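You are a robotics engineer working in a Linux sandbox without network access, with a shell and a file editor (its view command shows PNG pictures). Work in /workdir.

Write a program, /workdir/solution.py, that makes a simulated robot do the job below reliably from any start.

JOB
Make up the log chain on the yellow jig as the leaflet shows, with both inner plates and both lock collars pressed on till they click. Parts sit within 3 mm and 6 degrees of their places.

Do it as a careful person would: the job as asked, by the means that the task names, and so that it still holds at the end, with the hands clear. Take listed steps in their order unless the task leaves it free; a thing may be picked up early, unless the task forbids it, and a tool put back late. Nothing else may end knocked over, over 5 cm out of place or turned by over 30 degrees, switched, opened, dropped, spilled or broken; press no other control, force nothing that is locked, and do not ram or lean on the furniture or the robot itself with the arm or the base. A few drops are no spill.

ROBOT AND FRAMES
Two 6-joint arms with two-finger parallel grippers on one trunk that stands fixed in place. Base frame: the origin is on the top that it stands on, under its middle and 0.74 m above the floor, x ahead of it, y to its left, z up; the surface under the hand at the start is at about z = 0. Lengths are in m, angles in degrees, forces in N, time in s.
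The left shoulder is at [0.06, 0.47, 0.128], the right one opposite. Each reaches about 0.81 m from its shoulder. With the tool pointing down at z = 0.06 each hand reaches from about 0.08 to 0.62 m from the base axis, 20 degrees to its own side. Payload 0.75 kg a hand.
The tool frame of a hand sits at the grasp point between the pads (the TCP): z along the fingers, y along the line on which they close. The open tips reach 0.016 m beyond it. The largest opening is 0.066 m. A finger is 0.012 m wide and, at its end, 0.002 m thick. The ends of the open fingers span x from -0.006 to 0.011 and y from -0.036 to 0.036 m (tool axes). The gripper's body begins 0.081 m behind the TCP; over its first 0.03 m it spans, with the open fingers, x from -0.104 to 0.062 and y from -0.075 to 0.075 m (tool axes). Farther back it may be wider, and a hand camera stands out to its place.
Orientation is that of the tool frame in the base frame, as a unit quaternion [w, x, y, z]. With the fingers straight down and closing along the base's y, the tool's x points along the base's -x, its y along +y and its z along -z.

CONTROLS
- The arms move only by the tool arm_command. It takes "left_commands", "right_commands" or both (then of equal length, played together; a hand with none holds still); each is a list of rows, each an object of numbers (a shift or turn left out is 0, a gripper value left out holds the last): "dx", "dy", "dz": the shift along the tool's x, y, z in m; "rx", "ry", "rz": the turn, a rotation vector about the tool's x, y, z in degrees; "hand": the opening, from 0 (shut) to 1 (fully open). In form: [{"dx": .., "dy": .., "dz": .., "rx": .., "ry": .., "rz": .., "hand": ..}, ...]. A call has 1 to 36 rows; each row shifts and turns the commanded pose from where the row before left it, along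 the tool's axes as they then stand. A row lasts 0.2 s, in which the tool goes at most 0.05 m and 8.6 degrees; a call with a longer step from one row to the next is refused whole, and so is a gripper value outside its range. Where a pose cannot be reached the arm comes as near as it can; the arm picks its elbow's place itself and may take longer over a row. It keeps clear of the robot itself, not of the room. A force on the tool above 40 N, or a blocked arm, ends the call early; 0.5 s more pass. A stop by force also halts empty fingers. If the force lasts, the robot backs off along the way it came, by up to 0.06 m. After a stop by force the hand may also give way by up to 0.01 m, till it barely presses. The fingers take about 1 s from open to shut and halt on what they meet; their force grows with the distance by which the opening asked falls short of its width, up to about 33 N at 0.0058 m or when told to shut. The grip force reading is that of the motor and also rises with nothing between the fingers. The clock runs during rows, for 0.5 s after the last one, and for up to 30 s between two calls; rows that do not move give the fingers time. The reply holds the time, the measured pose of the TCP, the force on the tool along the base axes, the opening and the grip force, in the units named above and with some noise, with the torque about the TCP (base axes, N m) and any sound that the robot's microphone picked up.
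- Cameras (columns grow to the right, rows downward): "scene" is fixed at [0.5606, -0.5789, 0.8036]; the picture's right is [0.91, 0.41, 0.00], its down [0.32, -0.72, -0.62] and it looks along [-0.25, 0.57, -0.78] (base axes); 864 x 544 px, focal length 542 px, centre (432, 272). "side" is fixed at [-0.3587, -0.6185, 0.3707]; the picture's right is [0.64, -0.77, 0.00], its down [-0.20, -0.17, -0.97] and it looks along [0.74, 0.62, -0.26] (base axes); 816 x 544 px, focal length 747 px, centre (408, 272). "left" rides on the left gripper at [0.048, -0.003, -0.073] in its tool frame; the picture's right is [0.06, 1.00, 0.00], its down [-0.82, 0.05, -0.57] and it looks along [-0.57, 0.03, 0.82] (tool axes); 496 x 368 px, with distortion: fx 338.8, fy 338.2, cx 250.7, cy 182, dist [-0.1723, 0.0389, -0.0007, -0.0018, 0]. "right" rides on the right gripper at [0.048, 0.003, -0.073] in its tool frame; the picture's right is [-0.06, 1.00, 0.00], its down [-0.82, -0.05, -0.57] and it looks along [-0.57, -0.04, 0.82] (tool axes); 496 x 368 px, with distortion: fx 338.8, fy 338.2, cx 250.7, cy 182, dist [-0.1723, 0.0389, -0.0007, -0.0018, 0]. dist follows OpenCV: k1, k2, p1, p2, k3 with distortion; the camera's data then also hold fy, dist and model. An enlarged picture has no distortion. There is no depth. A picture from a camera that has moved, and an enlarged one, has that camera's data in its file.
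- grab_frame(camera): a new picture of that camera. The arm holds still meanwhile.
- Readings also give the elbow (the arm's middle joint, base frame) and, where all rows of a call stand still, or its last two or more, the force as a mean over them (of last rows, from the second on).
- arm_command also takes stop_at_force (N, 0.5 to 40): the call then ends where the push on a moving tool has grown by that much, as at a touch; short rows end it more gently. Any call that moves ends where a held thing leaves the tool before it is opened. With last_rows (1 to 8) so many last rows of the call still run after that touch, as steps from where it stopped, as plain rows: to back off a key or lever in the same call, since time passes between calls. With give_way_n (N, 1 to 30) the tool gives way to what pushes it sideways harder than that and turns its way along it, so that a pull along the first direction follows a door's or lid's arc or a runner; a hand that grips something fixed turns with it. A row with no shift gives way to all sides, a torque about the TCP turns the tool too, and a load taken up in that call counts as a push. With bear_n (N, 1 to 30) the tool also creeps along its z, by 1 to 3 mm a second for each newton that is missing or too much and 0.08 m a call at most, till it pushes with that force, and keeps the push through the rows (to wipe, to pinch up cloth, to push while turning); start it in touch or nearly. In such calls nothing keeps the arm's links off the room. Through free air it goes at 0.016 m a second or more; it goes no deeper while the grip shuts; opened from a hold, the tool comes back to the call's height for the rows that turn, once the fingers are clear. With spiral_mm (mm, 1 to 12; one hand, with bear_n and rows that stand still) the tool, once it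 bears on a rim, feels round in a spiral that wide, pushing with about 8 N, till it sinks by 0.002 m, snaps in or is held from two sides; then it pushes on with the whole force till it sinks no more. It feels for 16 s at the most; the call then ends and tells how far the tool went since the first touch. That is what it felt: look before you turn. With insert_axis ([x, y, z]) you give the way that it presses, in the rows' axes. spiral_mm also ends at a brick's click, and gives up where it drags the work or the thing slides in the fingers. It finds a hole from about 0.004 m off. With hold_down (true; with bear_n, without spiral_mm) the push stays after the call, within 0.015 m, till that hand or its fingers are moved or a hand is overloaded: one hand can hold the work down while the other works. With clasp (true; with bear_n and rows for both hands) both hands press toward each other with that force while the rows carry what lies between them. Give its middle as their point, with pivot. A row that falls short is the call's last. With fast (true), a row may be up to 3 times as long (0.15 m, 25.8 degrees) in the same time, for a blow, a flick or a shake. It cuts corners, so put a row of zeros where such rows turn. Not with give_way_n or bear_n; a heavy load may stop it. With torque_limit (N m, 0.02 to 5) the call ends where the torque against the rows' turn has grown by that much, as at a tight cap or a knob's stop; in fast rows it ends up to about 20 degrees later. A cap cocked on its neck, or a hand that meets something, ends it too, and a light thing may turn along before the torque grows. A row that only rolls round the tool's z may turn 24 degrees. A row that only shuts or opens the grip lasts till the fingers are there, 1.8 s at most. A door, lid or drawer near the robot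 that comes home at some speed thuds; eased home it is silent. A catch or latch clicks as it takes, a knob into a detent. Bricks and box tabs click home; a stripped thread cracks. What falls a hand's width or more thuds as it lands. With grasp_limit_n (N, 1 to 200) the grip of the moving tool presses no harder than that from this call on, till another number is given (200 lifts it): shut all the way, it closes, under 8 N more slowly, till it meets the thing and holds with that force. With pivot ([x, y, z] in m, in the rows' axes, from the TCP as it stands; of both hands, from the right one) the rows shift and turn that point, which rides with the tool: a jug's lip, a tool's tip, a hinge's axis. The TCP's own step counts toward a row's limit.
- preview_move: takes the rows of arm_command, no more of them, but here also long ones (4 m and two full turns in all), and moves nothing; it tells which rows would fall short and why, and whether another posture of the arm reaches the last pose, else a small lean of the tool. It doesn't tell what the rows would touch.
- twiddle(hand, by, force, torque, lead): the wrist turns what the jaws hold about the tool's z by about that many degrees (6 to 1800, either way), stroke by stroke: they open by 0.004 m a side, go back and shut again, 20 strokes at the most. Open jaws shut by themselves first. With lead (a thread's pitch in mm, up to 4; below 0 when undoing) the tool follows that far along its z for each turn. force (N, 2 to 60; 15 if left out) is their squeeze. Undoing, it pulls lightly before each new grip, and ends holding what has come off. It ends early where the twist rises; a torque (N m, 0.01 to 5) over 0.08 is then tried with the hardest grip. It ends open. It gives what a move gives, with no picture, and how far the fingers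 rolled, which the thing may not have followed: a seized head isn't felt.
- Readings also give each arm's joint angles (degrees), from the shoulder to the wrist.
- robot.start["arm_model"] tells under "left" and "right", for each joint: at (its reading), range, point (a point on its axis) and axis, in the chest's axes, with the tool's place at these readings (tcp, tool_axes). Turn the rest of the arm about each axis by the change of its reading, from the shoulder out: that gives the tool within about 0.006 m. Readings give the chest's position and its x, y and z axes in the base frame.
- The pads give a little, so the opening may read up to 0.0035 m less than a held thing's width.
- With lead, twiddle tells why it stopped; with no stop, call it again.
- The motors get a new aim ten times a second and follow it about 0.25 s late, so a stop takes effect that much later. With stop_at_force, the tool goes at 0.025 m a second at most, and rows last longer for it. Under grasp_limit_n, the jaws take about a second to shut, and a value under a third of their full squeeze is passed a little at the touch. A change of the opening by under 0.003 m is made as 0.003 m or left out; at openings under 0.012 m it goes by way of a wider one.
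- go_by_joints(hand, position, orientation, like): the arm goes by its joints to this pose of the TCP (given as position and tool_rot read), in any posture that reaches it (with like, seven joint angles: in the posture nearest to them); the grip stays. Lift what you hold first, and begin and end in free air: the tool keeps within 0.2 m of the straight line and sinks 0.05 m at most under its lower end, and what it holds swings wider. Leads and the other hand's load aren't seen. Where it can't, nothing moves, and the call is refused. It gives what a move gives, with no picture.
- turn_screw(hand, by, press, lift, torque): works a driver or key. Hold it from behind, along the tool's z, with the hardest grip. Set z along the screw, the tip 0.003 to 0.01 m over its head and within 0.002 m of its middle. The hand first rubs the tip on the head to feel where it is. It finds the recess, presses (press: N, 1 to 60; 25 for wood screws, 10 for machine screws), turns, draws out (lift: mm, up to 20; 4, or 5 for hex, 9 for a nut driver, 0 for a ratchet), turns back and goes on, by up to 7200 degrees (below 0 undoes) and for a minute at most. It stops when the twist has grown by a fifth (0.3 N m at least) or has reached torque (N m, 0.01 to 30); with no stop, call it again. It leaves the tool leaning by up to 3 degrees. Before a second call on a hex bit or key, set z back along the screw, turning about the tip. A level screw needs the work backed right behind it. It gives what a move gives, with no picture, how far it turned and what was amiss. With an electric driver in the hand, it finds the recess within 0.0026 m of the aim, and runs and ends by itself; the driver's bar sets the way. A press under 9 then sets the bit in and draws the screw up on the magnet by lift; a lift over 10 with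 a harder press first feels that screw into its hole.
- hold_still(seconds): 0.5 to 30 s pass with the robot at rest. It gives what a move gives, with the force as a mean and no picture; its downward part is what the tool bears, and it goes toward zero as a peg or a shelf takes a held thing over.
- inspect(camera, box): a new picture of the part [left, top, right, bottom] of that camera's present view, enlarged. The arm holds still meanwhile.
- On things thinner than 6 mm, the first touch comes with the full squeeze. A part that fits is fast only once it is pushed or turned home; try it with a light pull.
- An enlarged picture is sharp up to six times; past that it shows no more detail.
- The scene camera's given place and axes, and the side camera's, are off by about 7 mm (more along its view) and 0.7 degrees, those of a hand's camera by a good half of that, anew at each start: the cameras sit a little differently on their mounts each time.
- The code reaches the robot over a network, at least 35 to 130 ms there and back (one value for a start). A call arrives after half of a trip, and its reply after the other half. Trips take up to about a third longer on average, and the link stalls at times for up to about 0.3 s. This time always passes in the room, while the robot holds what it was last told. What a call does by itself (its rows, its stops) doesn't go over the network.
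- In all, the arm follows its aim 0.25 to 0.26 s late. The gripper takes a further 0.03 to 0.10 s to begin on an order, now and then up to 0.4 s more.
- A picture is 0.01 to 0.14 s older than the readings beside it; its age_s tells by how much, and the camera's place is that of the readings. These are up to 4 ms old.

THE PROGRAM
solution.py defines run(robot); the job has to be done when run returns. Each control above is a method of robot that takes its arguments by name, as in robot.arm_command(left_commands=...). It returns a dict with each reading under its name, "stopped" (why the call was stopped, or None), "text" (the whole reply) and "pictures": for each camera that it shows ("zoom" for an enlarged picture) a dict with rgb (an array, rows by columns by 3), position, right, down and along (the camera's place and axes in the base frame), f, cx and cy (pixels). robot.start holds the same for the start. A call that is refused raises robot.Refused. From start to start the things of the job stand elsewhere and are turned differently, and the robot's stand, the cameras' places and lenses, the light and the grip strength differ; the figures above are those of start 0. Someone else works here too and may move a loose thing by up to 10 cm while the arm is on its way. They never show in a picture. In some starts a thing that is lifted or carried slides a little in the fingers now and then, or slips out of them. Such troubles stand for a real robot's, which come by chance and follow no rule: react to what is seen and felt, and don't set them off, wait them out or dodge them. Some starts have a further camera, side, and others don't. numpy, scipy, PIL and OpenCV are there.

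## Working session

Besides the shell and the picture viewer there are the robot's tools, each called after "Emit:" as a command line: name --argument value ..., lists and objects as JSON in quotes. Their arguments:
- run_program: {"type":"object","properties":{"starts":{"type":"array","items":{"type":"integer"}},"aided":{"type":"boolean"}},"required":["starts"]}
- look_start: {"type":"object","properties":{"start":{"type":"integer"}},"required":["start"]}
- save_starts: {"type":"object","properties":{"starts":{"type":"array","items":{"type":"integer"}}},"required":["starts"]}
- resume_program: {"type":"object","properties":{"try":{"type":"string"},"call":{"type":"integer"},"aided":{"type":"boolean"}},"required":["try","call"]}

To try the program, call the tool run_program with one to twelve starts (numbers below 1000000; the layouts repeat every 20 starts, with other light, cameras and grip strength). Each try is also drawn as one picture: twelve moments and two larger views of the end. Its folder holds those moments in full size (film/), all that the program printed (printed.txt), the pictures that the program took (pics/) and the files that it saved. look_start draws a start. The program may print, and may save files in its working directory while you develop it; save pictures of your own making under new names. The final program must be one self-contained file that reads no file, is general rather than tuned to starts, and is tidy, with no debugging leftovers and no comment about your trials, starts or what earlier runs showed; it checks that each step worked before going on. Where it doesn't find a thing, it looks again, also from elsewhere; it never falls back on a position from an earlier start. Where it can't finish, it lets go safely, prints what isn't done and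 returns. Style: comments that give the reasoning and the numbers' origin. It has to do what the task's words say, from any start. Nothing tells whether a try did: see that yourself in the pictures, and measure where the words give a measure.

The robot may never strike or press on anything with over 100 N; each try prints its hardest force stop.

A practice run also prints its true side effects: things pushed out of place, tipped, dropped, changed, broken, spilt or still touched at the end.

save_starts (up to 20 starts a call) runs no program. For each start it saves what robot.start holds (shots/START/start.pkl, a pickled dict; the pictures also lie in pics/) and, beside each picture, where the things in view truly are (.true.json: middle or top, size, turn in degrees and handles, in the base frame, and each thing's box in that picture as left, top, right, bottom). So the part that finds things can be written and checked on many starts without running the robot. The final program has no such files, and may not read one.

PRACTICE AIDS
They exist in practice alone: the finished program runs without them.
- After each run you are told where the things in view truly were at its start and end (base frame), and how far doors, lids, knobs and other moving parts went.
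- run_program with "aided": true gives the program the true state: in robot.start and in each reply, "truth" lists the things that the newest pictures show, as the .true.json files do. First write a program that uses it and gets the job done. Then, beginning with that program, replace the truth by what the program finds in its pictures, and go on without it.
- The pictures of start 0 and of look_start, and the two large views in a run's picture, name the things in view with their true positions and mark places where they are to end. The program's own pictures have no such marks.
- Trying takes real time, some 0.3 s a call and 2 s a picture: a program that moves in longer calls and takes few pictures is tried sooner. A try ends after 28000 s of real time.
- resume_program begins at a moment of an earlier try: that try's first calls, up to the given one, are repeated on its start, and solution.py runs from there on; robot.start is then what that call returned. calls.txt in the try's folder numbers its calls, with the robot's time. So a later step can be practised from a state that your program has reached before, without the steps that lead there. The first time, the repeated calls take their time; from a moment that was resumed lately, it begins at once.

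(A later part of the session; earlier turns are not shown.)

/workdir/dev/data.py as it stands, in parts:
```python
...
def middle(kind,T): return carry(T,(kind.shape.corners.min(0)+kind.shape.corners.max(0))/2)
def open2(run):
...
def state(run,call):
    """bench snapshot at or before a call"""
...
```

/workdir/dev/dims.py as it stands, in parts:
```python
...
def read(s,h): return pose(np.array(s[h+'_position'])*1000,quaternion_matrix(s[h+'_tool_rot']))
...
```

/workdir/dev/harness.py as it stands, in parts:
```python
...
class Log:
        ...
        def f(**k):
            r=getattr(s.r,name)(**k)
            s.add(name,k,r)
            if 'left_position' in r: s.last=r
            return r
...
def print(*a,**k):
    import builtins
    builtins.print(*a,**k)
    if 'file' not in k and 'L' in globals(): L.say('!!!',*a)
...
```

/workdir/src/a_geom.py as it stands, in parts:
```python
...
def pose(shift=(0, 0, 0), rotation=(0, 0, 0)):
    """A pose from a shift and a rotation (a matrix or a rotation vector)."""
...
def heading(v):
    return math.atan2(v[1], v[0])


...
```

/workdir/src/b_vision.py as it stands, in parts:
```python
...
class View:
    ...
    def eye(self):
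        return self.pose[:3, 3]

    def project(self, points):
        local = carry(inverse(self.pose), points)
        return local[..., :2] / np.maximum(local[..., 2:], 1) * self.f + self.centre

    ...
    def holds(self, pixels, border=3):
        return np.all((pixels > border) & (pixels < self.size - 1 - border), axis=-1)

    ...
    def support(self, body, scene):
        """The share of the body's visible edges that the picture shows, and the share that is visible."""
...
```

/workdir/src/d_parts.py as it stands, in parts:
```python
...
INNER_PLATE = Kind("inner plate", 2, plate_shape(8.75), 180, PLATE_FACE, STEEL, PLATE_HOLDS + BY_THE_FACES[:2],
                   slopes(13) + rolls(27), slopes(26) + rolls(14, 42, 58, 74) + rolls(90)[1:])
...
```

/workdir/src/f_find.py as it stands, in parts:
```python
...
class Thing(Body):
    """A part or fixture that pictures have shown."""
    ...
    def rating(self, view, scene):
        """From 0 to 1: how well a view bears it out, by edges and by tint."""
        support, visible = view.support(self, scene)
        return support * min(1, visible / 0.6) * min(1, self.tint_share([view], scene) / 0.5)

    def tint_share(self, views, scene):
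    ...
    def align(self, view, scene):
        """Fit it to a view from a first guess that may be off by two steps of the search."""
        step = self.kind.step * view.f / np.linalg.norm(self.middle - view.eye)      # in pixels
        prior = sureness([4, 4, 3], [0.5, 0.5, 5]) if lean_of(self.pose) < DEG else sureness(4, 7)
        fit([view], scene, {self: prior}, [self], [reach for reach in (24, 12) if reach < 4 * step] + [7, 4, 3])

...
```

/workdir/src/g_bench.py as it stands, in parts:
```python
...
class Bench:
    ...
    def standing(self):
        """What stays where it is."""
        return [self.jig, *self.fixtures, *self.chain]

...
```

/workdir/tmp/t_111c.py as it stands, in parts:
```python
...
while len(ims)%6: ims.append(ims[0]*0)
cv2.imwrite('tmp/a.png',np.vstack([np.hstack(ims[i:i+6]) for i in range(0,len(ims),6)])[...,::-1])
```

Emit:
run_program --starts '[133,134,135,136,137,138,139,140,141,142,143,144]'

```text
start 133: the program ran to its end; ended at 925 s after 701 calls; force stops 0; side effects: none; picture: runs/028_start133/film.png
truly, at the start (base frame, m): pin link middle [0.436, 0.324, 0.029], turned 63.0 degrees; bush link middle [0.248, 0.152, 0.017], turned 95.0 degrees; chain roller middle [0.159, 0.082, 0.013], turned 86.0 degrees; chain roller middle [0.212, 0.02, 0.013], turned -59.0 degrees; brass shim middle [0.379, 0.221, 0.001], turned -40.0 degrees; bush link middle [0.125, 0.27, 0.017], turned -88.0 degrees; chain roller middle [0.13, -0.204, 0.013], turned 142.0 degrees; chain roller middle [0.208, -0.068, 0.013], turned -96.0 degrees; brass shim middle [0.272, -0.078, 0.001], turned -81.0 degrees; spur plate middle [0.454, -0.205, 0.014], turned -87.0 degrees; inner plate middle [0.247, -0.233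, 0.013], turned -95.0 degrees; lock collar middle [0.421, 0.003, 0.006], turned -17.0 degrees; inner plate middle [0.386, -0.209, 0.014], turned -96.0 degrees; lock collar middle [0.445, -0.06, 0.006], turned 145.0 degrees; sanding arbor middle [0.305, -0.38, 0.061], turned -90.0 degrees; pilot drill middle [0.305, -0.44, 0.059], turned 90.0 degrees
truly, at the end (base frame, m): pin link middle [0.355, 0.024, 0.041], turned 89.0 degrees; bush link middle [0.355, 0.091, 0.033], turned 90.0 degrees; chain roller middle [0.355, 0.123, 0.033], turned 91.0 degrees; chain roller middle [0.355, -0.075, 0.033], turned -69.0 degrees; brass shim middle [0.355, 0.057, 0.052], turned -56.0 degrees; bush link middle [0.355, -0.041, 0.033], turned 91.0 degrees; chain roller middle [0.356, 0.057, 0.033], turned -52.0 degrees; chain roller middle [0.354, -0.009, 0.033], turned -109.0 degrees; brass shim middle [0.354, -0.009, 0.052], turned -72.0 degrees; spur plate middle [0.367, 0.023, 0.055], turned -92.0 degrees; inner plate middle [0.355, 0.091, 0.049], turned -89.0 degrees; lock collar middle [0.355, 0.057, 0.063], turned -165.0 degrees; inner plate middle [0.355, -0.041, 0.049], turned -90.0 degrees; lock collar middle [0.354, -0.009, 0.063], turned 158.0 degrees; pilot drill middle [0.305, -0.44, 0.059], turned 90.0 degrees; thumb screw middle [0.305, -0.49, 0.034], turned 90.0 degrees
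shim: stopped in row 3 (right hand): the held thing left the tool; the commanded pose is now the measured one
The chain is made up; both inner plates and both collars have clicked.
real 1899 cpu 110

start 134: the program ran to its end; ended at 1010 s after 692 calls; force stops 0; side effects: none; picture: runs/028_start134/film.png
truly, at the start (base frame, m): pin link middle [0.205, 0.384, 0.029], turned 133.0 degrees; bush link middle [0.376, 0.385, 0.017], turned 60.0 degrees; chain roller middle [0.117, 0.163, 0.013], turned 54.0 degrees; chain roller middle [0.239, 0.304, 0.013], turned 101.0 degrees; brass shim middle [0.201, -0.003, 0.001], turned 1.0 degrees; bush link middle [0.5, 0.357, 0.017], turned 78.0 degrees; chain roller middle [0.355, 0.126, 0.013], turned -50.0 degrees; chain roller middle [0.337, 0.275, 0.013], turned 75.0 degrees; brass shim middle [0.343, -0.206, 0.007], turned -6.0 degrees; spur plate middle [0.438, -0.171, 0.014], turned -96.0 degrees; inner plate middle [0.176, -0.106, 0.002], turned -82.0 degrees; lock collar middle [0.449, 0.107, 0.006], turned -161.0 degrees; inner plate middle [0.279, -0.156, 0.014], turned -92.0 degrees; lock collar middle [0.303, -0.274, 0.006], turned -170.0 degrees; leaflet middle [0.595, 0.066, 0.133], turned -89.0 degrees; sanding arbor middle [0.255, -0.33, 0.061], turned -90.0 degrees
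truly, at the end (base frame, m): pin link middle [0.305, 0.074, 0.041], turned 90.0 degrees; bush link middle [0.305, 0.14, 0.033], turned 89.0 degrees; chain roller middle [0.305, -0.024, 0.033], turned 119.0 degrees; chain roller middle [0.305, 0.042, 0.033], turned 88.0 degrees; brass shim middle [0.305, 0.041, 0.052], turned 18.0 degrees; bush link middle [0.305, 0.009, 0.033], turned 90.0 degrees; chain roller middle [0.305, 0.174, 0.033], turned -61.0 degrees; chain roller middle [0.304, 0.107, 0.033], turned 57.0 degrees; brass shim middle [0.305, 0.107, 0.052], turned 172.0 degrees; spur plate middle [0.317, 0.075, 0.055], turned -90.0 degrees; inner plate middle [0.305, 0.009, 0.049], turned -90.0 degrees; lock collar middle [0.305, 0.041, 0.063], turned 137.0 degrees; inner plate middle [0.305, 0.14, 0.049], turned -90.0 degrees; lock collar middle [0.305, 0.107, 0.063], turned 54.0 degrees; pilot drill middle [0.255, -0.39, 0.059], turned 90.0 degrees; brass washer middle [0.385, -0.425, 0.014], turned 90.0 degrees
pin link: it isn't between the fingers
shim: it stops 2 mm short
The chain is made up; both inner plates and both collars have clicked.
real 2038 cpu 118

start 135: the program ran to its end; ended at 973 s after 586 calls; force stops 0; side effects: none; picture: runs/028_start135/film.png
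truly, at the start (base frame, m): pin link middle [0.453, 0.38, 0.029], turned 6.0 degrees; bush link middle [0.087, 0.289, 0.017], turned 34.0 degrees; chain roller middle [0.435, 0.146, 0.013], turned -114.0 degrees; chain roller middle [0.284, 0.07, 0.013], turned 75.0 degrees; brass shim middle [0.465, -0.072, 0.001], turned -3.0 degrees; bush link middle [0.226, 0.225, 0.017], turned 76.0 degrees; chain roller middle [0.197, -0.166, 0.013], turned -113.0 degrees; chain roller middle [0.16, 0.116, 0.013], turned -169.0 degrees; brass shim middle [0.461, 0.267, 0.001], turned -23.0 degrees; spur plate middle [0.445, -0.249, 0.014], turned -88.0 degrees; inner plate middle [0.274, -0.204, 0.014], turned -91.0 degrees; lock collar middle [0.376, 0.242, 0.006], turned -158.0 degrees; inner plate middle [0.355, -0.21, 0.014], turned -90.0 degrees; lock collar middle [0.345, -0.224, 0.006], turned 104.0 degrees; sanding arbor middle [0.305, -0.38, 0.061], turned -90.0 degrees; pilot drill middle [0.305, -0.44, 0.059], turned 90.0 degrees
truly, at the end (base frame, m): pin link middle [0.355, 0.025, 0.041], turned 90.0 degrees; bush link middle [0.355, -0.041, 0.033], turned -90.0 degrees; chain roller middle [0.354, 0.058, 0.033], turned -126.0 degrees; chain roller middle [0.355, 0.123, 0.033], turned 92.0 degrees; brass shim middle [0.355, -0.009, 0.052], turned 12.0 degrees; bush link middle [0.355, 0.091, 0.033], turned 89.0 degrees; chain roller middle [0.356, -0.074, 0.033], turned -126.0 degrees; chain roller middle [0.355, -0.008, 0.033], turned -140.0 degrees; brass shim middle [0.354, 0.058, 0.052], turned -51.0 degrees; spur plate middle [0.367, 0.025, 0.055], turned -90.0 degrees; inner plate middle [0.355, -0.041, 0.049], turned -90.0 degrees; lock collar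 middle [0.355, 0.058, 0.063], turned 173.0 degrees; inner plate middle [0.355, 0.091, 0.049], turned -91.0 degrees; lock collar middle [0.355, -0.008, 0.063], turned -61.0 degrees; pilot drill middle [0.305, -0.44, 0.059], turned 90.0 degrees; thumb screw middle [0.305, -0.49, 0.034], turned 90.0 degrees
inner plate: it isn't where it was
spur plate: it isn't between the fingers
The chain is made up; both inner plates and both collars have clicked.
real 1867 cpu 133

start 136: the program ran to its end; ended at 1006 s after 595 calls; force stops 0; side effects: none; picture: runs/028_start136/film.png
truly, at the start (base frame, m): pin link middle [0.26, 0.312, 0.029], turned 91.0 degrees; bush link middle [0.148, -0.013, 0.017], turned 31.0 degrees; chain roller middle [0.248, -0.042, 0.013], turned -48.0 degrees; chain roller middle [0.379, 0.238, 0.013], turned 21.0 degrees; brass shim middle [0.476, 0.17, 0.001], turned 5.0 degrees; bush link middle [0.482, 0.298, 0.017], turned 59.0 degrees; chain roller middle [0.198, -0.096, 0.013], turned 145.0 degrees; chain roller middle [0.468, -0.096, 0.013], turned -176.0 degrees; brass shim middle [0.188, 0.136, 0.001], turned 65.0 degrees; spur plate middle [0.534, -0.202, 0.002], turned -96.0 degrees; inner plate middle [0.306, -0.203, 0.014], turned -91.0 degrees; lock collar middle [0.413, 0.147, 0.006], turned 143.0 degrees; inner plate middle [0.381, -0.21, 0.014], turned -95.0 degrees; lock collar middle [0.449, -0.007, 0.006], turned -126.0 degrees; sanding arbor middle [0.305, -0.38, 0.061], turned -90.0 degrees; leaflet middle [0.642, 0.094, 0.133], turned -91.0 degrees
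truly, at the end (base frame, m): pin link middle [0.355, 0.026, 0.041], turned 91.0 degrees; bush link middle [0.355, -0.04, 0.033], turned 91.0 degrees; chain roller middle [0.356, -0.074, 0.033], turned -62.0 degrees; chain roller middle [0.354, 0.059, 0.033], turned 5.0 degrees; brass shim middle [0.355, -0.007, 0.052], turned -30.0 degrees; bush link middle [0.354, 0.091, 0.033], turned 89.0 degrees; chain roller middle [0.354, 0.124, 0.033], turned 2.0 degrees; chain roller middle [0.355, -0.008, 0.033], turned -157.0 degrees; spur plate middle [0.367, 0.026, 0.055], turned -89.0 degrees; inner plate middle [0.355, -0.04, 0.049], turned -90.0 degrees; lock collar middle [0.354, 0.059, 0.063], turned 99.0 degrees; inner plate middle [0.354, 0.091, 0.049], turned -91.0 degrees; lock collar middle [0.355, -0.007, 0.063], turned 175.0 degrees; pilot drill middle [0.305, -0.44, 0.059], turned 90.0 degrees; thumb screw middle [0.305, -0.49, 0.034], turned 90.0 degrees; sanding arbor middle [0.305, -0.38, 0.061], turned -90.0 degrees
pin link: it isn't between the fingers
The chain is made up; both inner plates and both collars have clicked.
real 1870 cpu 111

start 137: the program ran to its end; ended at 994 s after 703 calls; force stops 0; side effects: none; picture: runs/028_start137/film.png
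truly, at the start (base frame, m): pin link middle [0.153, -0.005, 0.029], turned 93.0 degrees; bush link middle [0.129, 0.122, 0.017], turned -131.0 degrees; chain roller middle [0.431, -0.07, 0.013], turned 69.0 degrees; chain roller middle [0.47, 0.224, 0.013], turned -70.0 degrees; brass shim middle [0.323, 0.095, 0.013], turned 142.0 degrees; bush link middle [0.255, -0.023, 0.017], turned 109.0 degrees; chain roller middle [0.266, -0.114, 0.013], turned -11.0 degrees; chain roller middle [0.116, -0.154, 0.013], turned 125.0 degrees; brass shim middle [0.327, 0.175, 0.001], turned -99.0 degrees; spur plate middle [0.458, -0.172, 0.014], turned -90.0 degrees; inner plate middle [0.305, -0.204, 0.014], turned -89.0 degrees; lock collar middle [0.484, -0.031, 0.006], turned -6.0 degrees; inner plate middle [0.362, -0.246, 0.014], turned -90.0 degrees; lock collar middle [0.553, -0.274, 0.006], turned 99.0 degrees; sanding arbor middle [0.305, -0.38, 0.061], turned -90.0 degrees; wide washer middle [0.435, -0.4, 0.014], turned 90.0 degrees
truly, at the end (base frame, m): pin link middle [0.355, 0.024, 0.041], turned 90.0 degrees; bush link middle [0.355, -0.041, 0.033], turned -90.0 degrees; chain roller middle [0.355, -0.009, 0.033], turned 84.0 degrees; chain roller middle [0.354, 0.124, 0.033], turned -85.0 degrees; brass shim middle [0.354, 0.057, 0.052], turned -109.0 degrees; bush link middle [0.355, 0.091, 0.033], turned -90.0 degrees; chain roller middle [0.355, -0.075, 0.033], turned -24.0 degrees; chain roller middle [0.355, 0.057, 0.033], turned 80.0 degrees; brass shim middle [0.355, -0.009, 0.052], turned -87.0 degrees; spur plate middle [0.367, 0.024, 0.055], turned -90.0 degrees; inner plate middle [0.355, -0.041, 0.049], turned -90.0 degrees; lock collar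 middle [0.355, 0.057, 0.063], turned 23.0 degrees; inner plate middle [0.355, 0.091, 0.049], turned -90.0 degrees; lock collar middle [0.355, -0.009, 0.063], turned -79.0 degrees; pilot drill middle [0.305, -0.44, 0.059], turned 90.0 degrees; thumb screw middle [0.305, -0.49, 0.034], turned 90.0 degrees
pin link: it isn't between the fingers
inner plate: stopped in row 14 (right hand): the held thing left the tool; the commanded pose is now the measured one
inner plate: stopped in row 5 (left hand): the held thing left the tool; the commanded pose is now the measured one
The chain is made up; both inner plates and both collars have clicked.
real 1950 cpu 138

start 138: the program ran to its end; ended at 851 s after 559 calls; force stops 0; side effects: none; picture: runs/028_start138/film.png
truly, at the start (base frame, m): pin link middle [0.157, 0.132, 0.029], turned 54.0 degrees; bush link middle [0.208, 0.347, 0.017], turned -135.0 degrees; chain roller middle [0.279, 0.193, 0.013], turned -154.0 degrees; chain roller middle [0.447, 0.242, 0.013], turned -23.0 degrees; brass shim middle [0.288, -0.064, 0.001], turned 86.0 degrees; bush link middle [0.361, 0.322, 0.017], turned -96.0 degrees; chain roller middle [0.202, 0.237, 0.013], turned 94.0 degrees; chain roller middle [0.406, 0.166, 0.013], turned 97.0 degrees; brass shim middle [0.434, 0.351, 0.001], turned 11.0 degrees; spur plate middle [0.463, -0.212, 0.014], turned -95.0 degrees; inner plate middle [0.233, -0.221, 0.01], turned -70.0 degrees; lock collar middle [0.346, 0.229, 0.006], turned -66.0 degrees; inner plate middle [0.342, -0.184, 0.013], turned -90.0 degrees; lock collar middle [0.44, -0.027, 0.006], turned 147.0 degrees; leaflet middle [0.626, 0.042, 0.133], turned -88.0 degrees; sanding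 arbor middle [0.305, -0.38, 0.061], turned -90.0 degrees
truly, at the end (base frame, m): pin link middle [0.355, 0.025, 0.041], turned 89.0 degrees; bush link middle [0.354, -0.041, 0.033], turned 90.0 degrees; chain roller middle [0.355, 0.124, 0.033], turned -153.0 degrees; chain roller middle [0.355, -0.074, 0.033], turned 140.0 degrees; brass shim middle [0.354, -0.008, 0.052], turned -101.0 degrees; bush link middle [0.355, 0.091, 0.033], turned -90.0 degrees; chain roller middle [0.355, 0.058, 0.033], turned 94.0 degrees; chain roller middle [0.354, -0.008, 0.033], turned 82.0 degrees; brass shim middle [0.355, 0.058, 0.052], turned -34.0 degrees; spur plate middle [0.367, 0.024, 0.055], turned -91.0 degrees; inner plate middle [0.354, -0.041, 0.049], turned -90.0 degrees; lock collar middle [0.355, 0.058, 0.063], turned -82.0 degrees; inner plate middle [0.355, 0.091, 0.049], turned -90.0 degrees; lock collar middle [0.355, -0.008, 0.063], turned 159.0 degrees; pilot drill middle [0.305, -0.44, 0.059], turned 90.0 degrees; thumb screw middle [0.305, -0.49, 0.034], turned 90.0 degrees
The chain is made up; both inner plates and both collars have clicked.
real 1685 cpu 102

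start 139: the program ran to its end; ended at 1350 s after 918 calls; force stops 0; side effects: none; picture: runs/028_start139/film.png
truly, at the start (base frame, m): pin link middle [0.389, 0.244, 0.029], turned 52.0 degrees; bush link middle [0.237, 0.201, 0.017], turned -14.0 degrees; chain roller middle [0.354, 0.164, 0.013], turned -6.0 degrees; chain roller middle [0.276, -0.059, 0.013], turned 150.0 degrees; brass shim middle [0.447, -0.177, 0.001], turned 108.0 degrees; bush link middle [0.432, 0.098, 0.017], turned -88.0 degrees; chain roller middle [0.505, -0.037, 0.013], turned 177.0 degrees; chain roller middle [0.221, -0.111, 0.013], turned 50.0 degrees; brass shim middle [0.311, 0.064, 0.008], turned -86.0 degrees; spur plate middle [0.46, -0.264, 0.014], turned -85.0 degrees; inner plate middle [0.252, -0.26, 0.009], turned -90.0 degrees; lock collar middle [0.466, 0.224, 0.006], turned -158.0 degrees; inner plate middle [0.364, -0.265, 0.014], turned -90.0 degrees; lock collar middle [0.45, -0.116, 0.006], turned -136.0 degrees; sanding arbor middle [0.305, -0.43, 0.061], turned -90.0 degrees; leaflet middle [0.643, -0.006, 0.133], turned -90.0 degrees
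truly, at the end (base frame, m): pin link middle [0.355, -0.025, 0.041], turned -90.0 degrees; bush link middle [0.355, -0.091, 0.033], turned -90.0 degrees; chain roller middle [0.354, 0.074, 0.033], turned -18.0 degrees; chain roller middle [0.356, -0.124, 0.033], turned 141.0 degrees; brass shim middle [0.355, -0.058, 0.052], turned 125.0 degrees; bush link middle [0.354, 0.041, 0.033], turned 90.0 degrees; chain roller middle [0.354, 0.008, 0.033], turned -165.0 degrees; chain roller middle [0.355, -0.058, 0.033], turned 27.0 degrees; brass shim middle [0.354, 0.008, 0.052], turned 39.0 degrees; spur plate middle [0.367, -0.025, 0.055], turned -89.0 degrees; inner plate middle [0.354, 0.041, 0.049], turned 90.0 degrees; lock collar middle [0.355, 0.008, 0.063], turned 176.0 degrees; inner plate middle [0.355, -0.091, 0.049], turned -90.0 degrees; lock collar middle [0.355, -0.058, 0.063], turned -133.0 degrees; pilot drill middle [0.305, -0.49, 0.059], turned 90.0 degrees; sanding arbor middle [0.305, -0.43, 0.061], turned -90.0 degrees
inner plate: no inner plate is to be seen
The chain is made up; both inner plates and both collars have clicked.
real 2516 cpu 223

start 140: the program ran to its end; ended at 916 s after 559 calls; force stops 0; side effects: none; picture: runs/028_start140/film.png
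truly, at the start (base frame, m): pin link middle [0.292, 0.239, 0.029], turned 111.0 degrees; bush link middle [0.221, 0.017, 0.017], turned -17.0 degrees; chain roller middle [0.255, 0.151, 0.013], turned -65.0 degrees; chain roller middle [0.249, -0.104, 0.013], turned 117.0 degrees; brass shim middle [0.425, 0.149, 0.001], turned 105.0 degrees; bush link middle [0.456, 0.321, 0.017], turned -108.0 degrees; chain roller middle [0.461, -0.157, 0.013], turned 146.0 degrees; chain roller middle [0.171, -0.07, 0.013], turned 158.0 degrees; brass shim middle [0.276, -0.181, 0.001], turned -152.0 degrees; spur plate middle [0.428, -0.261, 0.014], turned -91.0 degrees; inner plate middle [0.195, -0.229, 0.002], turned -62.0 degrees; lock collar middle [0.439, -0.061, 0.006], turned -81.0 degrees; inner plate middle [0.355, -0.26, 0.014], turned -90.0 degrees; lock collar middle [0.461, -0.352, 0.006], turned 8.0 degrees; sanding arbor middle [0.305, -0.43, 0.061], turned -90.0 degrees; pilot drill middle [0.305, -0.49, 0.059], turned 90.0 degrees
truly, at the end (base frame, m): pin link middle [0.355, -0.025, 0.041], turned -89.0 degrees; bush link middle [0.355, -0.091, 0.033], turned 90.0 degrees; chain roller middle [0.355, 0.073, 0.033], turned -64.0 degrees; chain roller middle [0.356, -0.059, 0.033], turned 118.0 degrees; brass shim middle [0.354, 0.008, 0.052], turned -132.0 degrees; bush link middle [0.355, 0.041, 0.033], turned 89.0 degrees; chain roller middle [0.355, -0.125, 0.033], turned 145.0 degrees; chain roller middle [0.354, 0.007, 0.033], turned 126.0 degrees; brass shim middle [0.356, -0.058, 0.052], turned -140.0 degrees; spur plate middle [0.367, -0.025, 0.055], turned -89.0 degrees; inner plate middle [0.355, -0.091, 0.049], turned -90.0 degrees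; lock collar middle [0.354, 0.008, 0.063], turned -65.0 degrees; inner plate middle [0.355, 0.041, 0.049], turned 89.0 degrees; lock collar middle [0.356, -0.058, 0.063], turned 57.0 degrees; pilot drill middle [0.305, -0.49, 0.059], turned 90.0 degrees; sanding arbor middle [0.305, -0.43, 0.061], turned -90.0 degrees
The chain is made up; both inner plates and both collars have clicked.
real 1649 cpu 100

start 141: the program ran to its end; ended at 983 s after 559 calls; force stops 0; side effects: none; picture: runs/028_start141/film.png
truly, at the start (base frame, m): pin link middle [0.17, 0.367, 0.029], turned -85.0 degrees; bush link middle [0.116, 0.106, 0.017], turned -83.0 degrees; chain roller middle [0.528, 0.332, 0.013], turned -26.0 degrees; chain roller middle [0.321, 0.28, 0.013], turned -140.0 degrees; brass shim middle [0.469, 0.213, 0.001], turned 115.0 degrees; bush link middle [0.412, 0.292, 0.017], turned 164.0 degrees; chain roller middle [0.173, 0.045, 0.013], turned -57.0 degrees; chain roller middle [0.184, 0.198, 0.013], turned 22.0 degrees; brass shim middle [0.246, -0.01, 0.001], turned -63.0 degrees; spur plate middle [0.459, -0.156, 0.014], turned -95.0 degrees; inner plate middle [0.227, -0.151, 0.002], turned -91.0 degrees; lock collar middle [0.455, 0.008, 0.006], turned 120.0 degrees; inner plate middle [0.353, -0.155, 0.014], turned -88.0 degrees; lock collar middle [0.436, -0.072, 0.006], turned 16.0 degrees; sanding arbor middle [0.305, -0.33, 0.061], turned -90.0 degrees; pilot drill middle [0.305, -0.39, 0.059], turned 90.0 degrees
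truly, at the end (base frame, m): pin link middle [0.356, 0.075, 0.041], turned 90.0 degrees; bush link middle [0.355, 0.009, 0.033], turned 90.0 degrees; chain roller middle [0.355, 0.043, 0.033], turned -113.0 degrees; chain roller middle [0.354, 0.174, 0.033], turned -142.0 degrees; brass shim middle [0.355, 0.108, 0.052], turned 131.0 degrees; bush link middle [0.355, 0.141, 0.033], turned -90.0 degrees; chain roller middle [0.355, -0.024, 0.033], turned 95.0 degrees; chain roller middle [0.355, 0.109, 0.033], turned 41.0 degrees; brass shim middle [0.355, 0.042, 0.052], turned -49.0 degrees; spur plate middle [0.367, 0.075, 0.055], turned -90.0 degrees; inner plate middle [0.355, 0.009, 0.049], turned -90.0 degrees; lock collar middle [0.355, 0.108, 0.063], turned 135.0 degrees; inner plate middle [0.355, 0.141, 0.049], turned -89.0 degrees; lock collar middle [0.356, 0.042, 0.063], turned -75.0 degrees; pilot drill middle [0.305, -0.39, 0.059], turned 90.0 degrees; thumb screw middle [0.305, -0.44, 0.034], turned 90.0 degrees
bush link: the fingers closed to 0 mm
bush link: it isn't where it was
The chain is made up; both inner plates and both collars have clicked.
real 1838 cpu 121

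start 142: the program ran to its end; ended at 1007 s after 664 calls; force stops 0; side effects: none; picture: runs/028_start142/film.png
truly, at the start (base frame, m): pin link middle [0.322, 0.211, 0.029], turned -139.0 degrees; bush link middle [0.44, 0.246, 0.017], turned -68.0 degrees; chain roller middle [0.425, 0.039, 0.013], turned -135.0 degrees; chain roller middle [0.25, 0.093, 0.013], turned 94.0 degrees; brass shim middle [0.184, -0.054, 0.001], turned 144.0 degrees; bush link middle [0.194, 0.267, 0.017], turned 63.0 degrees; chain roller middle [0.429, -0.167, 0.013], turned -98.0 degrees; chain roller middle [0.183, 0.073, 0.013], turned 6.0 degrees; brass shim middle [0.131, -0.014, 0.001], turned 23.0 degrees; spur plate middle [0.474, -0.257, 0.014], turned -76.0 degrees; inner plate middle [0.179, -0.258, 0.002], turned -71.0 degrees; lock collar middle [0.479, -0.058, 0.006], turned -63.0 degrees; inner plate middle [0.264, -0.265, 0.014], turned -88.0 degrees; lock collar middle [0.491, -0.142, 0.006], turned 61.0 degrees; sanding arbor middle [0.305, -0.43, 0.061], turned -90.0 degrees; leaflet middle [0.632, -0.004, 0.133], turned -89.0 degrees
truly, at the end (base frame, m): pin link middle [0.354, -0.025, 0.041], turned 90.0 degrees; bush link middle [0.355, -0.091, 0.033], turned -90.0 degrees; chain roller middle [0.353, 0.008, 0.033], turned -154.0 degrees; chain roller middle [0.355, -0.059, 0.033], turned -22.0 degrees; brass shim middle [0.355, -0.058, 0.052], turned -143.0 degrees; bush link middle [0.355, 0.041, 0.033], turned -91.0 degrees; chain roller middle [0.355, -0.125, 0.033], turned -90.0 degrees; chain roller middle [0.355, 0.074, 0.033], turned 37.0 degrees; brass shim middle [0.354, 0.007, 0.052], turned -103.0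 degrees; spur plate middle [0.366, -0.026, 0.055], turned -89.0 degrees; inner plate middle [0.355, 0.041, 0.049], turned 89.0 degrees; lock collar middle [0.354, 0.008, 0.063], turned -65.0 degrees; inner plate middle [0.355, -0.091, 0.049], turned -90.0 degrees; lock collar middle [0.355, -0.058, 0.063], turned 105.0 degrees; pilot drill middle [0.305, -0.49, 0.059], turned 90.0 degrees; sanding arbor middle [0.305, -0.43, 0.061], turned -90.0 degrees
pin link: it isn't between the fingers
shim: it isn't in its place
The chain is made up; both inner plates and both collars have clicked.
real 1884 cpu 132

start 143: the program ran to its end; ended at 881 s after 567 calls; force stops 0; side effects: none; picture: runs/028_start143/film.png
truly, at the start (base frame, m): pin link middle [0.047, 0.238, 0.029], turned -172.0 degrees; bush link middle [0.12, -0.032, 0.017], turned 76.0 degrees; chain roller middle [0.437, 0.312, 0.013], turned 41.0 degrees; chain roller middle [0.204, 0.278, 0.013], turned 24.0 degrees; brass shim middle [0.45, 0.389, 0.001], turned -158.0 degrees; bush link middle [0.354, 0.301, 0.017], turned -110.0 degrees; chain roller middle [0.382, 0.169, 0.013], turned -161.0 degrees; chain roller middle [0.226, 0.032, 0.013], turned -130.0 degrees; brass shim middle [0.067, 0.167, 0.001], turned 137.0 degrees; spur plate middle [0.427, -0.183, 0.013], turned -89.0 degrees; inner plate middle [0.199, -0.095, 0.009], turned -89.0 degrees; lock collar middle [0.405, -0.008, 0.006], turned 98.0 degrees; inner plate middle [0.28, -0.2, 0.013], turned -91.0 degrees; lock collar middle [0.345, -0.093, 0.006], turned 173.0 degrees; leaflet middle [0.596, 0.082, 0.133], turned -91.0 degrees; sanding arbor middle [0.255, -0.33, 0.061], turned -90.0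 degrees
truly, at the end (base frame, m): pin link middle [0.305, 0.075, 0.041], turned 89.0 degrees; bush link middle [0.305, 0.01, 0.033], turned -89.0 degrees; chain roller middle [0.305, 0.175, 0.033], turned 26.0 degrees; chain roller middle [0.304, 0.108, 0.033], turned 22.0 degrees; bush link middle [0.305, 0.141, 0.033], turned -90.0 degrees; chain roller middle [0.304, 0.043, 0.033], turned -175.0 degrees; chain roller middle [0.305, -0.024, 0.033], turned -145.0 degrees; brass shim middle [0.305, 0.108, 0.052], turned 134.0 degrees; spur plate middle [0.317, 0.075, 0.055], turned -90.0 degrees; inner plate middle [0.305, 0.01, 0.049], turned -89.0 degrees; lock collar middle [0.305, 0.108, 0.063], turned -85.0 degrees; inner plate middle [0.305, 0.141, 0.049], turned -90.0 degrees; lock collar middle [0.304, 0.042, 0.063], turned 170.0 degrees; pilot drill middle [0.255, -0.39, 0.059], turned 90.0 degrees; brass washer middle [0.385, -0.425, 0.014], turned 90.0 degrees; sanding arbor middle [0.255, -0.33, 0.061], turned -90.0 degrees
inner plate: it hasn't gone home
The chain is made up; both inner plates and both collars have clicked.
real 1707 cpu 98

start 144: the program ran to its end; ended at 848 s after 637 calls; force stops 0; side effects: none; picture: runs/028_start144/film.png
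truly, at the start (base frame, m): pin link middle [0.199, 0.285, 0.029], turned 97.0 degrees; bush link middle [0.185, 0.049, 0.017], turned 45.0 degrees; chain roller middle [0.065, 0.207, 0.013], turned -54.0 degrees; chain roller middle [0.103, -0.135, 0.013], turned -178.0 degrees; brass shim middle [0.397, 0.021, 0.008], turned -71.0 degrees; bush link middle [0.281, 0.235, 0.017], turned 65.0 degrees; chain roller middle [0.404, 0.257, 0.013], turned 58.0 degrees; chain roller middle [0.052, -0.11, 0.013], turned -67.0 degrees; brass shim middle [0.348, 0.194, 0.001], turned 69.0 degrees; spur plate middle [0.412, -0.215, 0.014], turned -105.0 degrees; inner plate middle [0.239, -0.213, 0.014], turned -101.0 degrees; lock collar middle [0.399, 0.187, 0.006], turned 100.0 degrees; inner plate middle [0.3, -0.204, 0.014], turned -95.0 degrees; lock collar middle [0.48, -0.265, 0.006], turned 17.0 degrees; leaflet middle [0.574, 0.014, 0.133], turned -92.0 degrees; sanding arbor middle [0.255, -0.38, 0.061], turned -90.0 degrees
truly, at the end (base frame, m): pin link middle [0.305, 0.025, 0.041], turned 90.0 degrees; bush link middle [0.305, -0.041, 0.033], turned 90.0 degrees; chain roller middle [0.304, 0.124, 0.033], turned -109.0 degrees; chain roller middle [0.306, -0.074, 0.033], turned 166.0 degrees; brass shim middle [0.305, -0.008, 0.052], turned 18.0 degrees; bush link middle [0.305, 0.091, 0.033], turned 90.0 degrees; chain roller middle [0.304, 0.058, 0.033], turned 30.0 degrees; chain roller middle [0.305, -0.009, 0.033], turned -83.0 degrees; brass shim middle [0.305, 0.057, 0.052], turned 55.0 degrees; spur plate middle [0.317, 0.025, 0.055], turned -90.0 degrees; inner plate middle [0.305, -0.041, 0.049], turned -90.0 degrees; lock collar middle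 [0.305, 0.058, 0.063], turned 84.0 degrees; inner plate middle [0.305, 0.091, 0.049], turned -90.0 degrees; lock collar middle [0.305, -0.008, 0.063], turned 107.0 degrees; pilot drill middle [0.255, -0.44, 0.059], turned 90.0 degrees; thumb screw middle [0.255, -0.49, 0.034], turned 90.0 degrees
The chain is made up; both inner plates and both collars have clicked.
real 1700 cpu 122
```

```bash
cd /workdir && awk '/=== advance inner/{f=1} f{print} /=== advance shim/{exit}' runs/028_start139/trace.txt | grep -v "settle\|in hand\|chain \|sight off\|lower short\| gap " | cut -c1-230 | head -70
```

```text
441 550s === advance inner plate 2
529 720s  close [('lock c', 0.69, 462.7, 252.0, 6.0, 0)]
576 849s !!! inner plate: no inner plate is to be seen
576 849s === advance inner plate 2
646 962s  close [('spur p', np.float64(0.56), 477.0, -235.9, 15.3, 1), ('inner ', 0.54, 393.2, -241.7, 14.0, 0)]
646 962s found [(array([ 281., -244.,    9.]), 28, 0.66), (array([ 393., -242.,   14.]), 0, 1.54)]
650 969s  close [('spur p', 0.79, 476.7, -236.9, 15.2, 1), ('inner ', 0.6, 392.8, -241.9, 14.0, 0)]
653 974s  last look [0.26 0.21 0.08]
657 980s placing (np.float64(0.02), array([373., -70.,  47.]))
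679 1015s  verify 0.69 [-0.45  0.66  0.  ] [-0.   -0.   -0.32]
679 1015s === advance inner plate 2
679 1015s press with right lean 0
691 1032s   ## None ['heard: snap']
691 1033s  pressed True at [-0.89 -0.77 -1.58] F [ 0.5  3.5 26.8]
692 1035s === advance inner plate 1
695 1038s  close [('inner ', 0.66, 280.4, -244.5, 10.0, 31)]
699 1046s  last look [ 0.33 -0.18  0.23]
703 1050s placing (np.float64(1.5), array([363.,  63.,  47.]))
722 1081s  verify 0.75 [-0.41  0.29 -0.  ] [0.   0.   0.02]
722 1081s === advance inner plate 1
722 1081s press with left lean 0
738 1109s   ## None ['heard: snap']
738 1109s  pressed True at [-0.12  0.28 -1.02] F [ 0.7 -0.6 24.4]
739 1111s === advance shim 2
```

```bash
cd /workdir && cat dev/data.py | head -80; cat dev/boot.py; cat tmp/t_close.py | head -40
```

```text
def runs13(): return sorted(glob.glob('/workdir/runs/01[23]_start*'),key=lambda r:int(r.split('start')[1]))
def open_run(run):
    log=load(run);notes=pickle.load(open(run+'/notes.pkl','rb'))
    class R: start=log[0][2]
    arms={}
    for n in notes:
        if n[1]=='errors':
            a=Arm(R,n[2]);a.adopt(n[3]);arms[n[2]]=a;jig=n[4]
    return log,notes,arms,jig
def hand_view(log,a,i,q):
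    v=View(log[i][2]['pictures']['zoom'],a.tool(q)@a.mount);v.q=q;v.blinds=[Body(finger_shape(66),a.tool(q))];return v
def true_jig(truth):
    t=[t for t in truth if t['name']=='sanding arbor'][0]
    return pose([t['centre'][0]*1000+50,t['centre'][1]*1000+400,0],-Z*90*DEG)
def true_body(t):
    c=np.array(t['centre'])*1000;S=SHAPES[t['name']];mid=(S.corners.min(0)+S.corners.max(0))/2
    b=Body(S,pose(c,Z*t['yaw']*DEG)@pose(-mid));b.name=t['name'];b.tilt=t['tilt']
    if t['tilt']==0: b.pose[2,3]=t['foot_top_z'][0]*1000
    return b
def all_truth(log,notes):
    seen={}
    for t in log[0][2]['truth']+sum([n[2] for n in notes if n[1]=='scene'],[]): seen[t['name'],round(t['centre'][0]*1000),round(t['centre'][1]*1000)]=t
    return list(seen.values())
def true_jig(truth):
    t=[t for t in truth if t['name']=='sanding arbor'][0]
    return pose([t['centre'][0]*1000+50,t['centre'][1]*1000+405,0],-Z*90*DEG)
def scene_views(log,notes):
    return [View(p,camera_pose(p)) for p in [log[n[0]][2]['pictures']['zoom'] for n in notes if n[1]=='scene']]
NAME={'pin link':PIN_LINK,'bush link':BUSH_LINK,'chain roller':ROLLER,'inner plate':INNER_PLATE,'brass shim':SHIM,'spur plate':SPUR_PLATE,'lock collar':COLLAR}
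SHAPES={k:v.shape for k,v in NAME.items()}
def middle(kind,T): return carry(T,(kind.shape.corners.min(0)+kind.shape.corners.max(0))/2)
def open2(run):
    log=load(run);notes=pickle.load(open(run+'/notes.pkl','rb'));tab={n[2]:n[5] for n in notes if n[1]=='errors'};V={}
    st=[n[6] for n in notes if n[1]=='errors']
    for n in notes:
        if n[1]=='look':
            v=View(log[n[0]][2]['pictures']['zoom'],n[3],tab.get(n[2]));v.blinds=[Body(finger_shape(round(n[5],1)),n[4])];v.side=n[2];V[n[0]]=v
        if n[1]=='scene':
            v=View(log[n[0]][2]['pictures']['zoom'],n[2],st[0] if st else None);v.side='scene';V[n[0]]=v
    jig=[Body(JIG,n[4]) for n in notes if n[1]=='errors']
    return log,notes,V,jig[0] if jig else None
def survey_views(notes,V):
    out=[]
    for n in notes:
        if n[1]=='errors': out+=[V[i] for i in V if n[0]<i<=n[0]+15 and V[i].side==n[2]][:7]
    return out
def state(run,call):
    """bench snapshot at or before a call"""
    class L0: pass
    SH=[JIG,*PARTS,*FIXTURES,*[k.shape for k in PARTS+FIXTURES],*[h for k in PARTS for h in k.holds]]
    class Up(pickle.Unpickler):
        def persistent_load(s,i): return None if i=='L' else globals()[i[1:]] if isinstance(i,str) else SH[i]
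    n=max(k for k in (int(f.split('_')[-1][:-4]) for f in glob.glob(run+'/state_*.pkl')) if k<=call)
    return Up(open(f'{run}/state_{n}.pkl','rb')).load()
import glob as _g
for _f in sorted(_g.glob('/workdir/src/*.py')): exec(open(_f).read())
exec(open('/workdir/dev/tools.py').read())
import sys,time
exec(open('/workdir/dev/boot.py').read());exec(open('dev/data.py').read())
K={k.name:k for k in PARTS+FIXTURES}
def bench_of(c):
    B=Bench.__new__(Bench);B.arms=[];B.jig=Body(JIG,c['jig']);B.fixtures=[Thing(K[k],p) for k,p in c['fix']];B.chain=[Thing(K[k],p) for k,p in c['chain']];B.loose=[];B.vain_eyes=[]
    for k,p,s,e in c['loose']: t=Thing(K[k],p);t.score,t.evidence=s,e;B.loose.append(t)
    v=View(dict(c['pic'],rgb=cv2.imdecode(c['pic']['rgb'],1)),c['pose'],c['table']);v.blinds=[Body(finger_shape(round(c['gap'],1)),c['tool'])]
    B.close_view=lambda *a,**k:v
    return B,v
def one(c):
    B,v=bench_of(c);part=B.loose[c['target']];m0=part.middle.copy();l0=lean_of(part.pose)/DEG;t=time.process_time();before=list(B.loose)
    try: B.look_closely(part,1,1);ok=True
    except Setback: ok=False
    t=time.process_time()-t;s=''
    near=[p for p in B.loose if p is part or p not in before]
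    tr=min([(apart(T[1],m0),T) for T in c['truth'] if T[0]==part.kind.name],key=lambda x:x[0],default=None)
    flag=not ok
    for p in near:
        T=min([T for T in c['truth'] if T[0]==p.kind.name],key=lambda T:apart(T[1],p.middle),default=None)
        mid=middle(p.kind,p.pose);l=lean_of(p.pose)/DEG
        if T is None: s+=f' [{p.kind.name} FALSE? {p.middle.round()} {p.score%1:.2f}]';flag=True;continue
        tl=min(T[2],180-T[2]);d=mid-T[1]
        flag|=abs(d[2])>2.5 or abs(l-tl)>5 or np.hypot(*d[:2])>6
        s+=f' [{"" if p is part else "NEW "+p.kind.name} {p.score%1:.2f} d{d.round(1)} lean {l:.0f}/{tl:.0f}]'
    return flag,f"{c['run']}:{c['call']} {part.kind.name} was {m0.round()} l{l0:.0f} "+('' if ok else f'REJECT true {tr and (round(tr[0]),tr[1][1].round(),tr[1][2])}')+s+f' {t:.1f}s',t
if __name__=='__main__':
    C=pickle.load(open(sys.argv[1],'rb'))
    if len(sys.argv)>2: C=[c for c in C if any(f"{c['run']}:{c['call']}".startswith(a) for a in sys.argv[2:])]
    import multiprocessing as mp
    with mp.Pool(2) as P: R=P.map(one,C,4)
    for f,s,t in R:
        if f or len(sys.argv)>2: print(s)
    print(len(R),'cpu mean %.1f'%np.mean([r[2] for r in R]));open('tmp/close_all.txt','w').write('\n'.join(r[1] for r in R))
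```

```bash
cd /workdir && cat > tmp/t_139.py <<'EOF'
exec(open('/workdir/dev/boot.py').read());exec(open('dev/data.py').read())
run='runs/028_start139'
log,notes,V,jig=open2(run)
B=state(run,441)
print('jig',B.jig.pose[:3,3],[(f.kind.name,f.middle.round(),round(f.score,2)) for f in B.fixtures])
print([(p.kind.name,p.middle.round(),round(p.score,2),round(p.evidence,2)) for p in B.loose])
pt=np.array([393,-242,14.])
ims=[]
for i,v in V.items():
    if (i<160 or 441<i<650) and v.holds(v.project(pt),30):
        t=Thing(INNER_PLATE,pose((393,-242,12),Z*(heading(B.jig.pose[:3,0]))))
        s0=t.rating(v,B.standing()); t.align(v,B.standing());
        print(i,v.side,v.eye.round(),'dist',round(np.linalg.norm(v.eye-pt)),'grain %.2f'%v.grain,'r0 %.2f r %.2f'%(s0,t.rating(v,B.standing())),np.round(v.support(t,B.standing()),2),'tint %.2f'%t.tint_share([v],B.standing()),t.middle.round())
        c=v.project(pt).astype(int);r=int(90*v.f/np.linalg.norm(v.eye-pt))
        im=cv2.getRectSubPix(v.rgb,(2*r,2*r),tuple(map(float,c)));im=cv2.resize(im,(300,300));cv2.putText(im,str(i),(5,20),0,0.7,(255,255,255),2);ims.append(im)
ims=ims[:20];ims+=[ims[0]*0]*(-len(ims)%5)
cv2.imwrite('tmp/a.png',np.vstack([np.hstack(ims[i:i+5]) for i in range(0,len(ims),5)])[...,::-1])
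EOF
OPENBLAS_NUM_THREADS=1 python3 tmp/t_139.py
```

```text
jig [368.14  -3.07   0.  ] [('leaflet', array([564.,  33., 133.]), np.float64(0.46)), ('shim rails', array([474.,  60.,   6.]), np.float64(0.52)), ('plate rails', array([ 394., -237.,    6.]), np.float64(0.55)), ('tool stand', array([ 345., -411.,   58.]), np.float64(0.63))]
[('shim', array([319.,  84.,   8.]), 1.67, np.float64(4.24)), ('lock collar', array([464., 253.,   6.]), 1.63, 2.95), ('shim', array([ 473., -149.,    1.]), 0.86, 2.13), ('lock collar', array([469., -86.,   6.]), 0.84, 1.75), ('inner plate', array([ 279., -245.,   16.]), 0.64, np.float64(0.89)), ('spur plate', array([ 484., -232.,    4.]), 0.55, 0.2)]
8 scene [ 331. -707.  668.] dist 805 grain 1.13 r0 0.09 r 0.17 [0.17 0.92] tint 0.71 [ 395. -243.   14.]
16 left [141. 206. 283.] dist 580 grain 1.48 r0 0.16 r 0.25 [0.25 0.94] tint 1.00 [ 387. -244.   12.]
58 left [145. 203. 281.] dist 575 grain 1.55 r0 0.43 r 0.56 [0.56 1.  ] tint 1.00 [ 395. -242.   14.]
66 left [243. 266. 281.] dist 593 grain 1.28 r0 0.00 r 0.00 [0. 0.] tint 0.00 [ 393. -242.   14.]
112 right [230.  28. 222.] dist 378 grain 1.12 r0 0.00 r 0.00 [0. 0.] tint 0.00 [ 393. -242.   14.]
151 right [ 246. -262.  281.] dist 306 grain 1.32 r0 0.59 r 0.71 [0.71 0.91] tint 1.00 [ 394. -241.   14.]
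154 right [ 316. -360.  280.] dist 301 grain 0.98 r0 0.70 r 0.74 [0.74 0.8 ] tint 1.00 [ 393. -241.   13.]
449 right [239.  41. 227.] dist 387 grain 1.01 r0 0.00 r 0.00 [0. 0.] tint 0.00 [ 393. -242.   14.]
457 scene [ 390. -673.  660.] dist 777 grain 0.96 r0 0.03 r 0.05 [0.05 0.63] tint 1.00 [ 391. -242.   14.]
468 scene [ 390. -673.  660.] dist 777 grain 0.96 r0 0.02 r 0.03 [0.03 0.89] tint 1.00 [ 389. -242.   14.]
505 right [ 469. -305.  233.] dist 240 grain 1.13 r0 0.50 r 0.67 [0.67 1.  ] tint 1.00 [ 393. -242.   15.]
550 right [ 491. -417.  232.] dist 296 grain 0.95 r0 0.15 r 0.31 [0.73 0.25] tint 1.00 [ 392. -242.   14.]
580 right [238.  41. 226.] dist 386 grain 1.00 r0 0.00 r 0.00 [0. 0.] tint 0.00 [ 393. -242.   14.]
591 scene [ 390. -673.  660.] dist 777 grain 0.94 r0 0.01 r 0.03 [0.03 0.64] tint 1.00 [ 395. -241.   14.]
602 scene [ 390. -673.  660.] dist 777 grain 0.95 r0 0.02 r 0.02 [0.02 0.91] tint 1.00 [ 394. -243.   14.]
643 right [ 286. -147.  232.] dist 261 grain 1.14 r0 0.60 r 0.68 [0.68 1.  ] tint 1.00 [ 393. -241.   15.]
646 right [ 351. -168.  181.] dist 187 grain 1.08 r0 0.50 r 0.59 [0.59 1.  ] tint 1.00 [ 393. -241.   15.]
```

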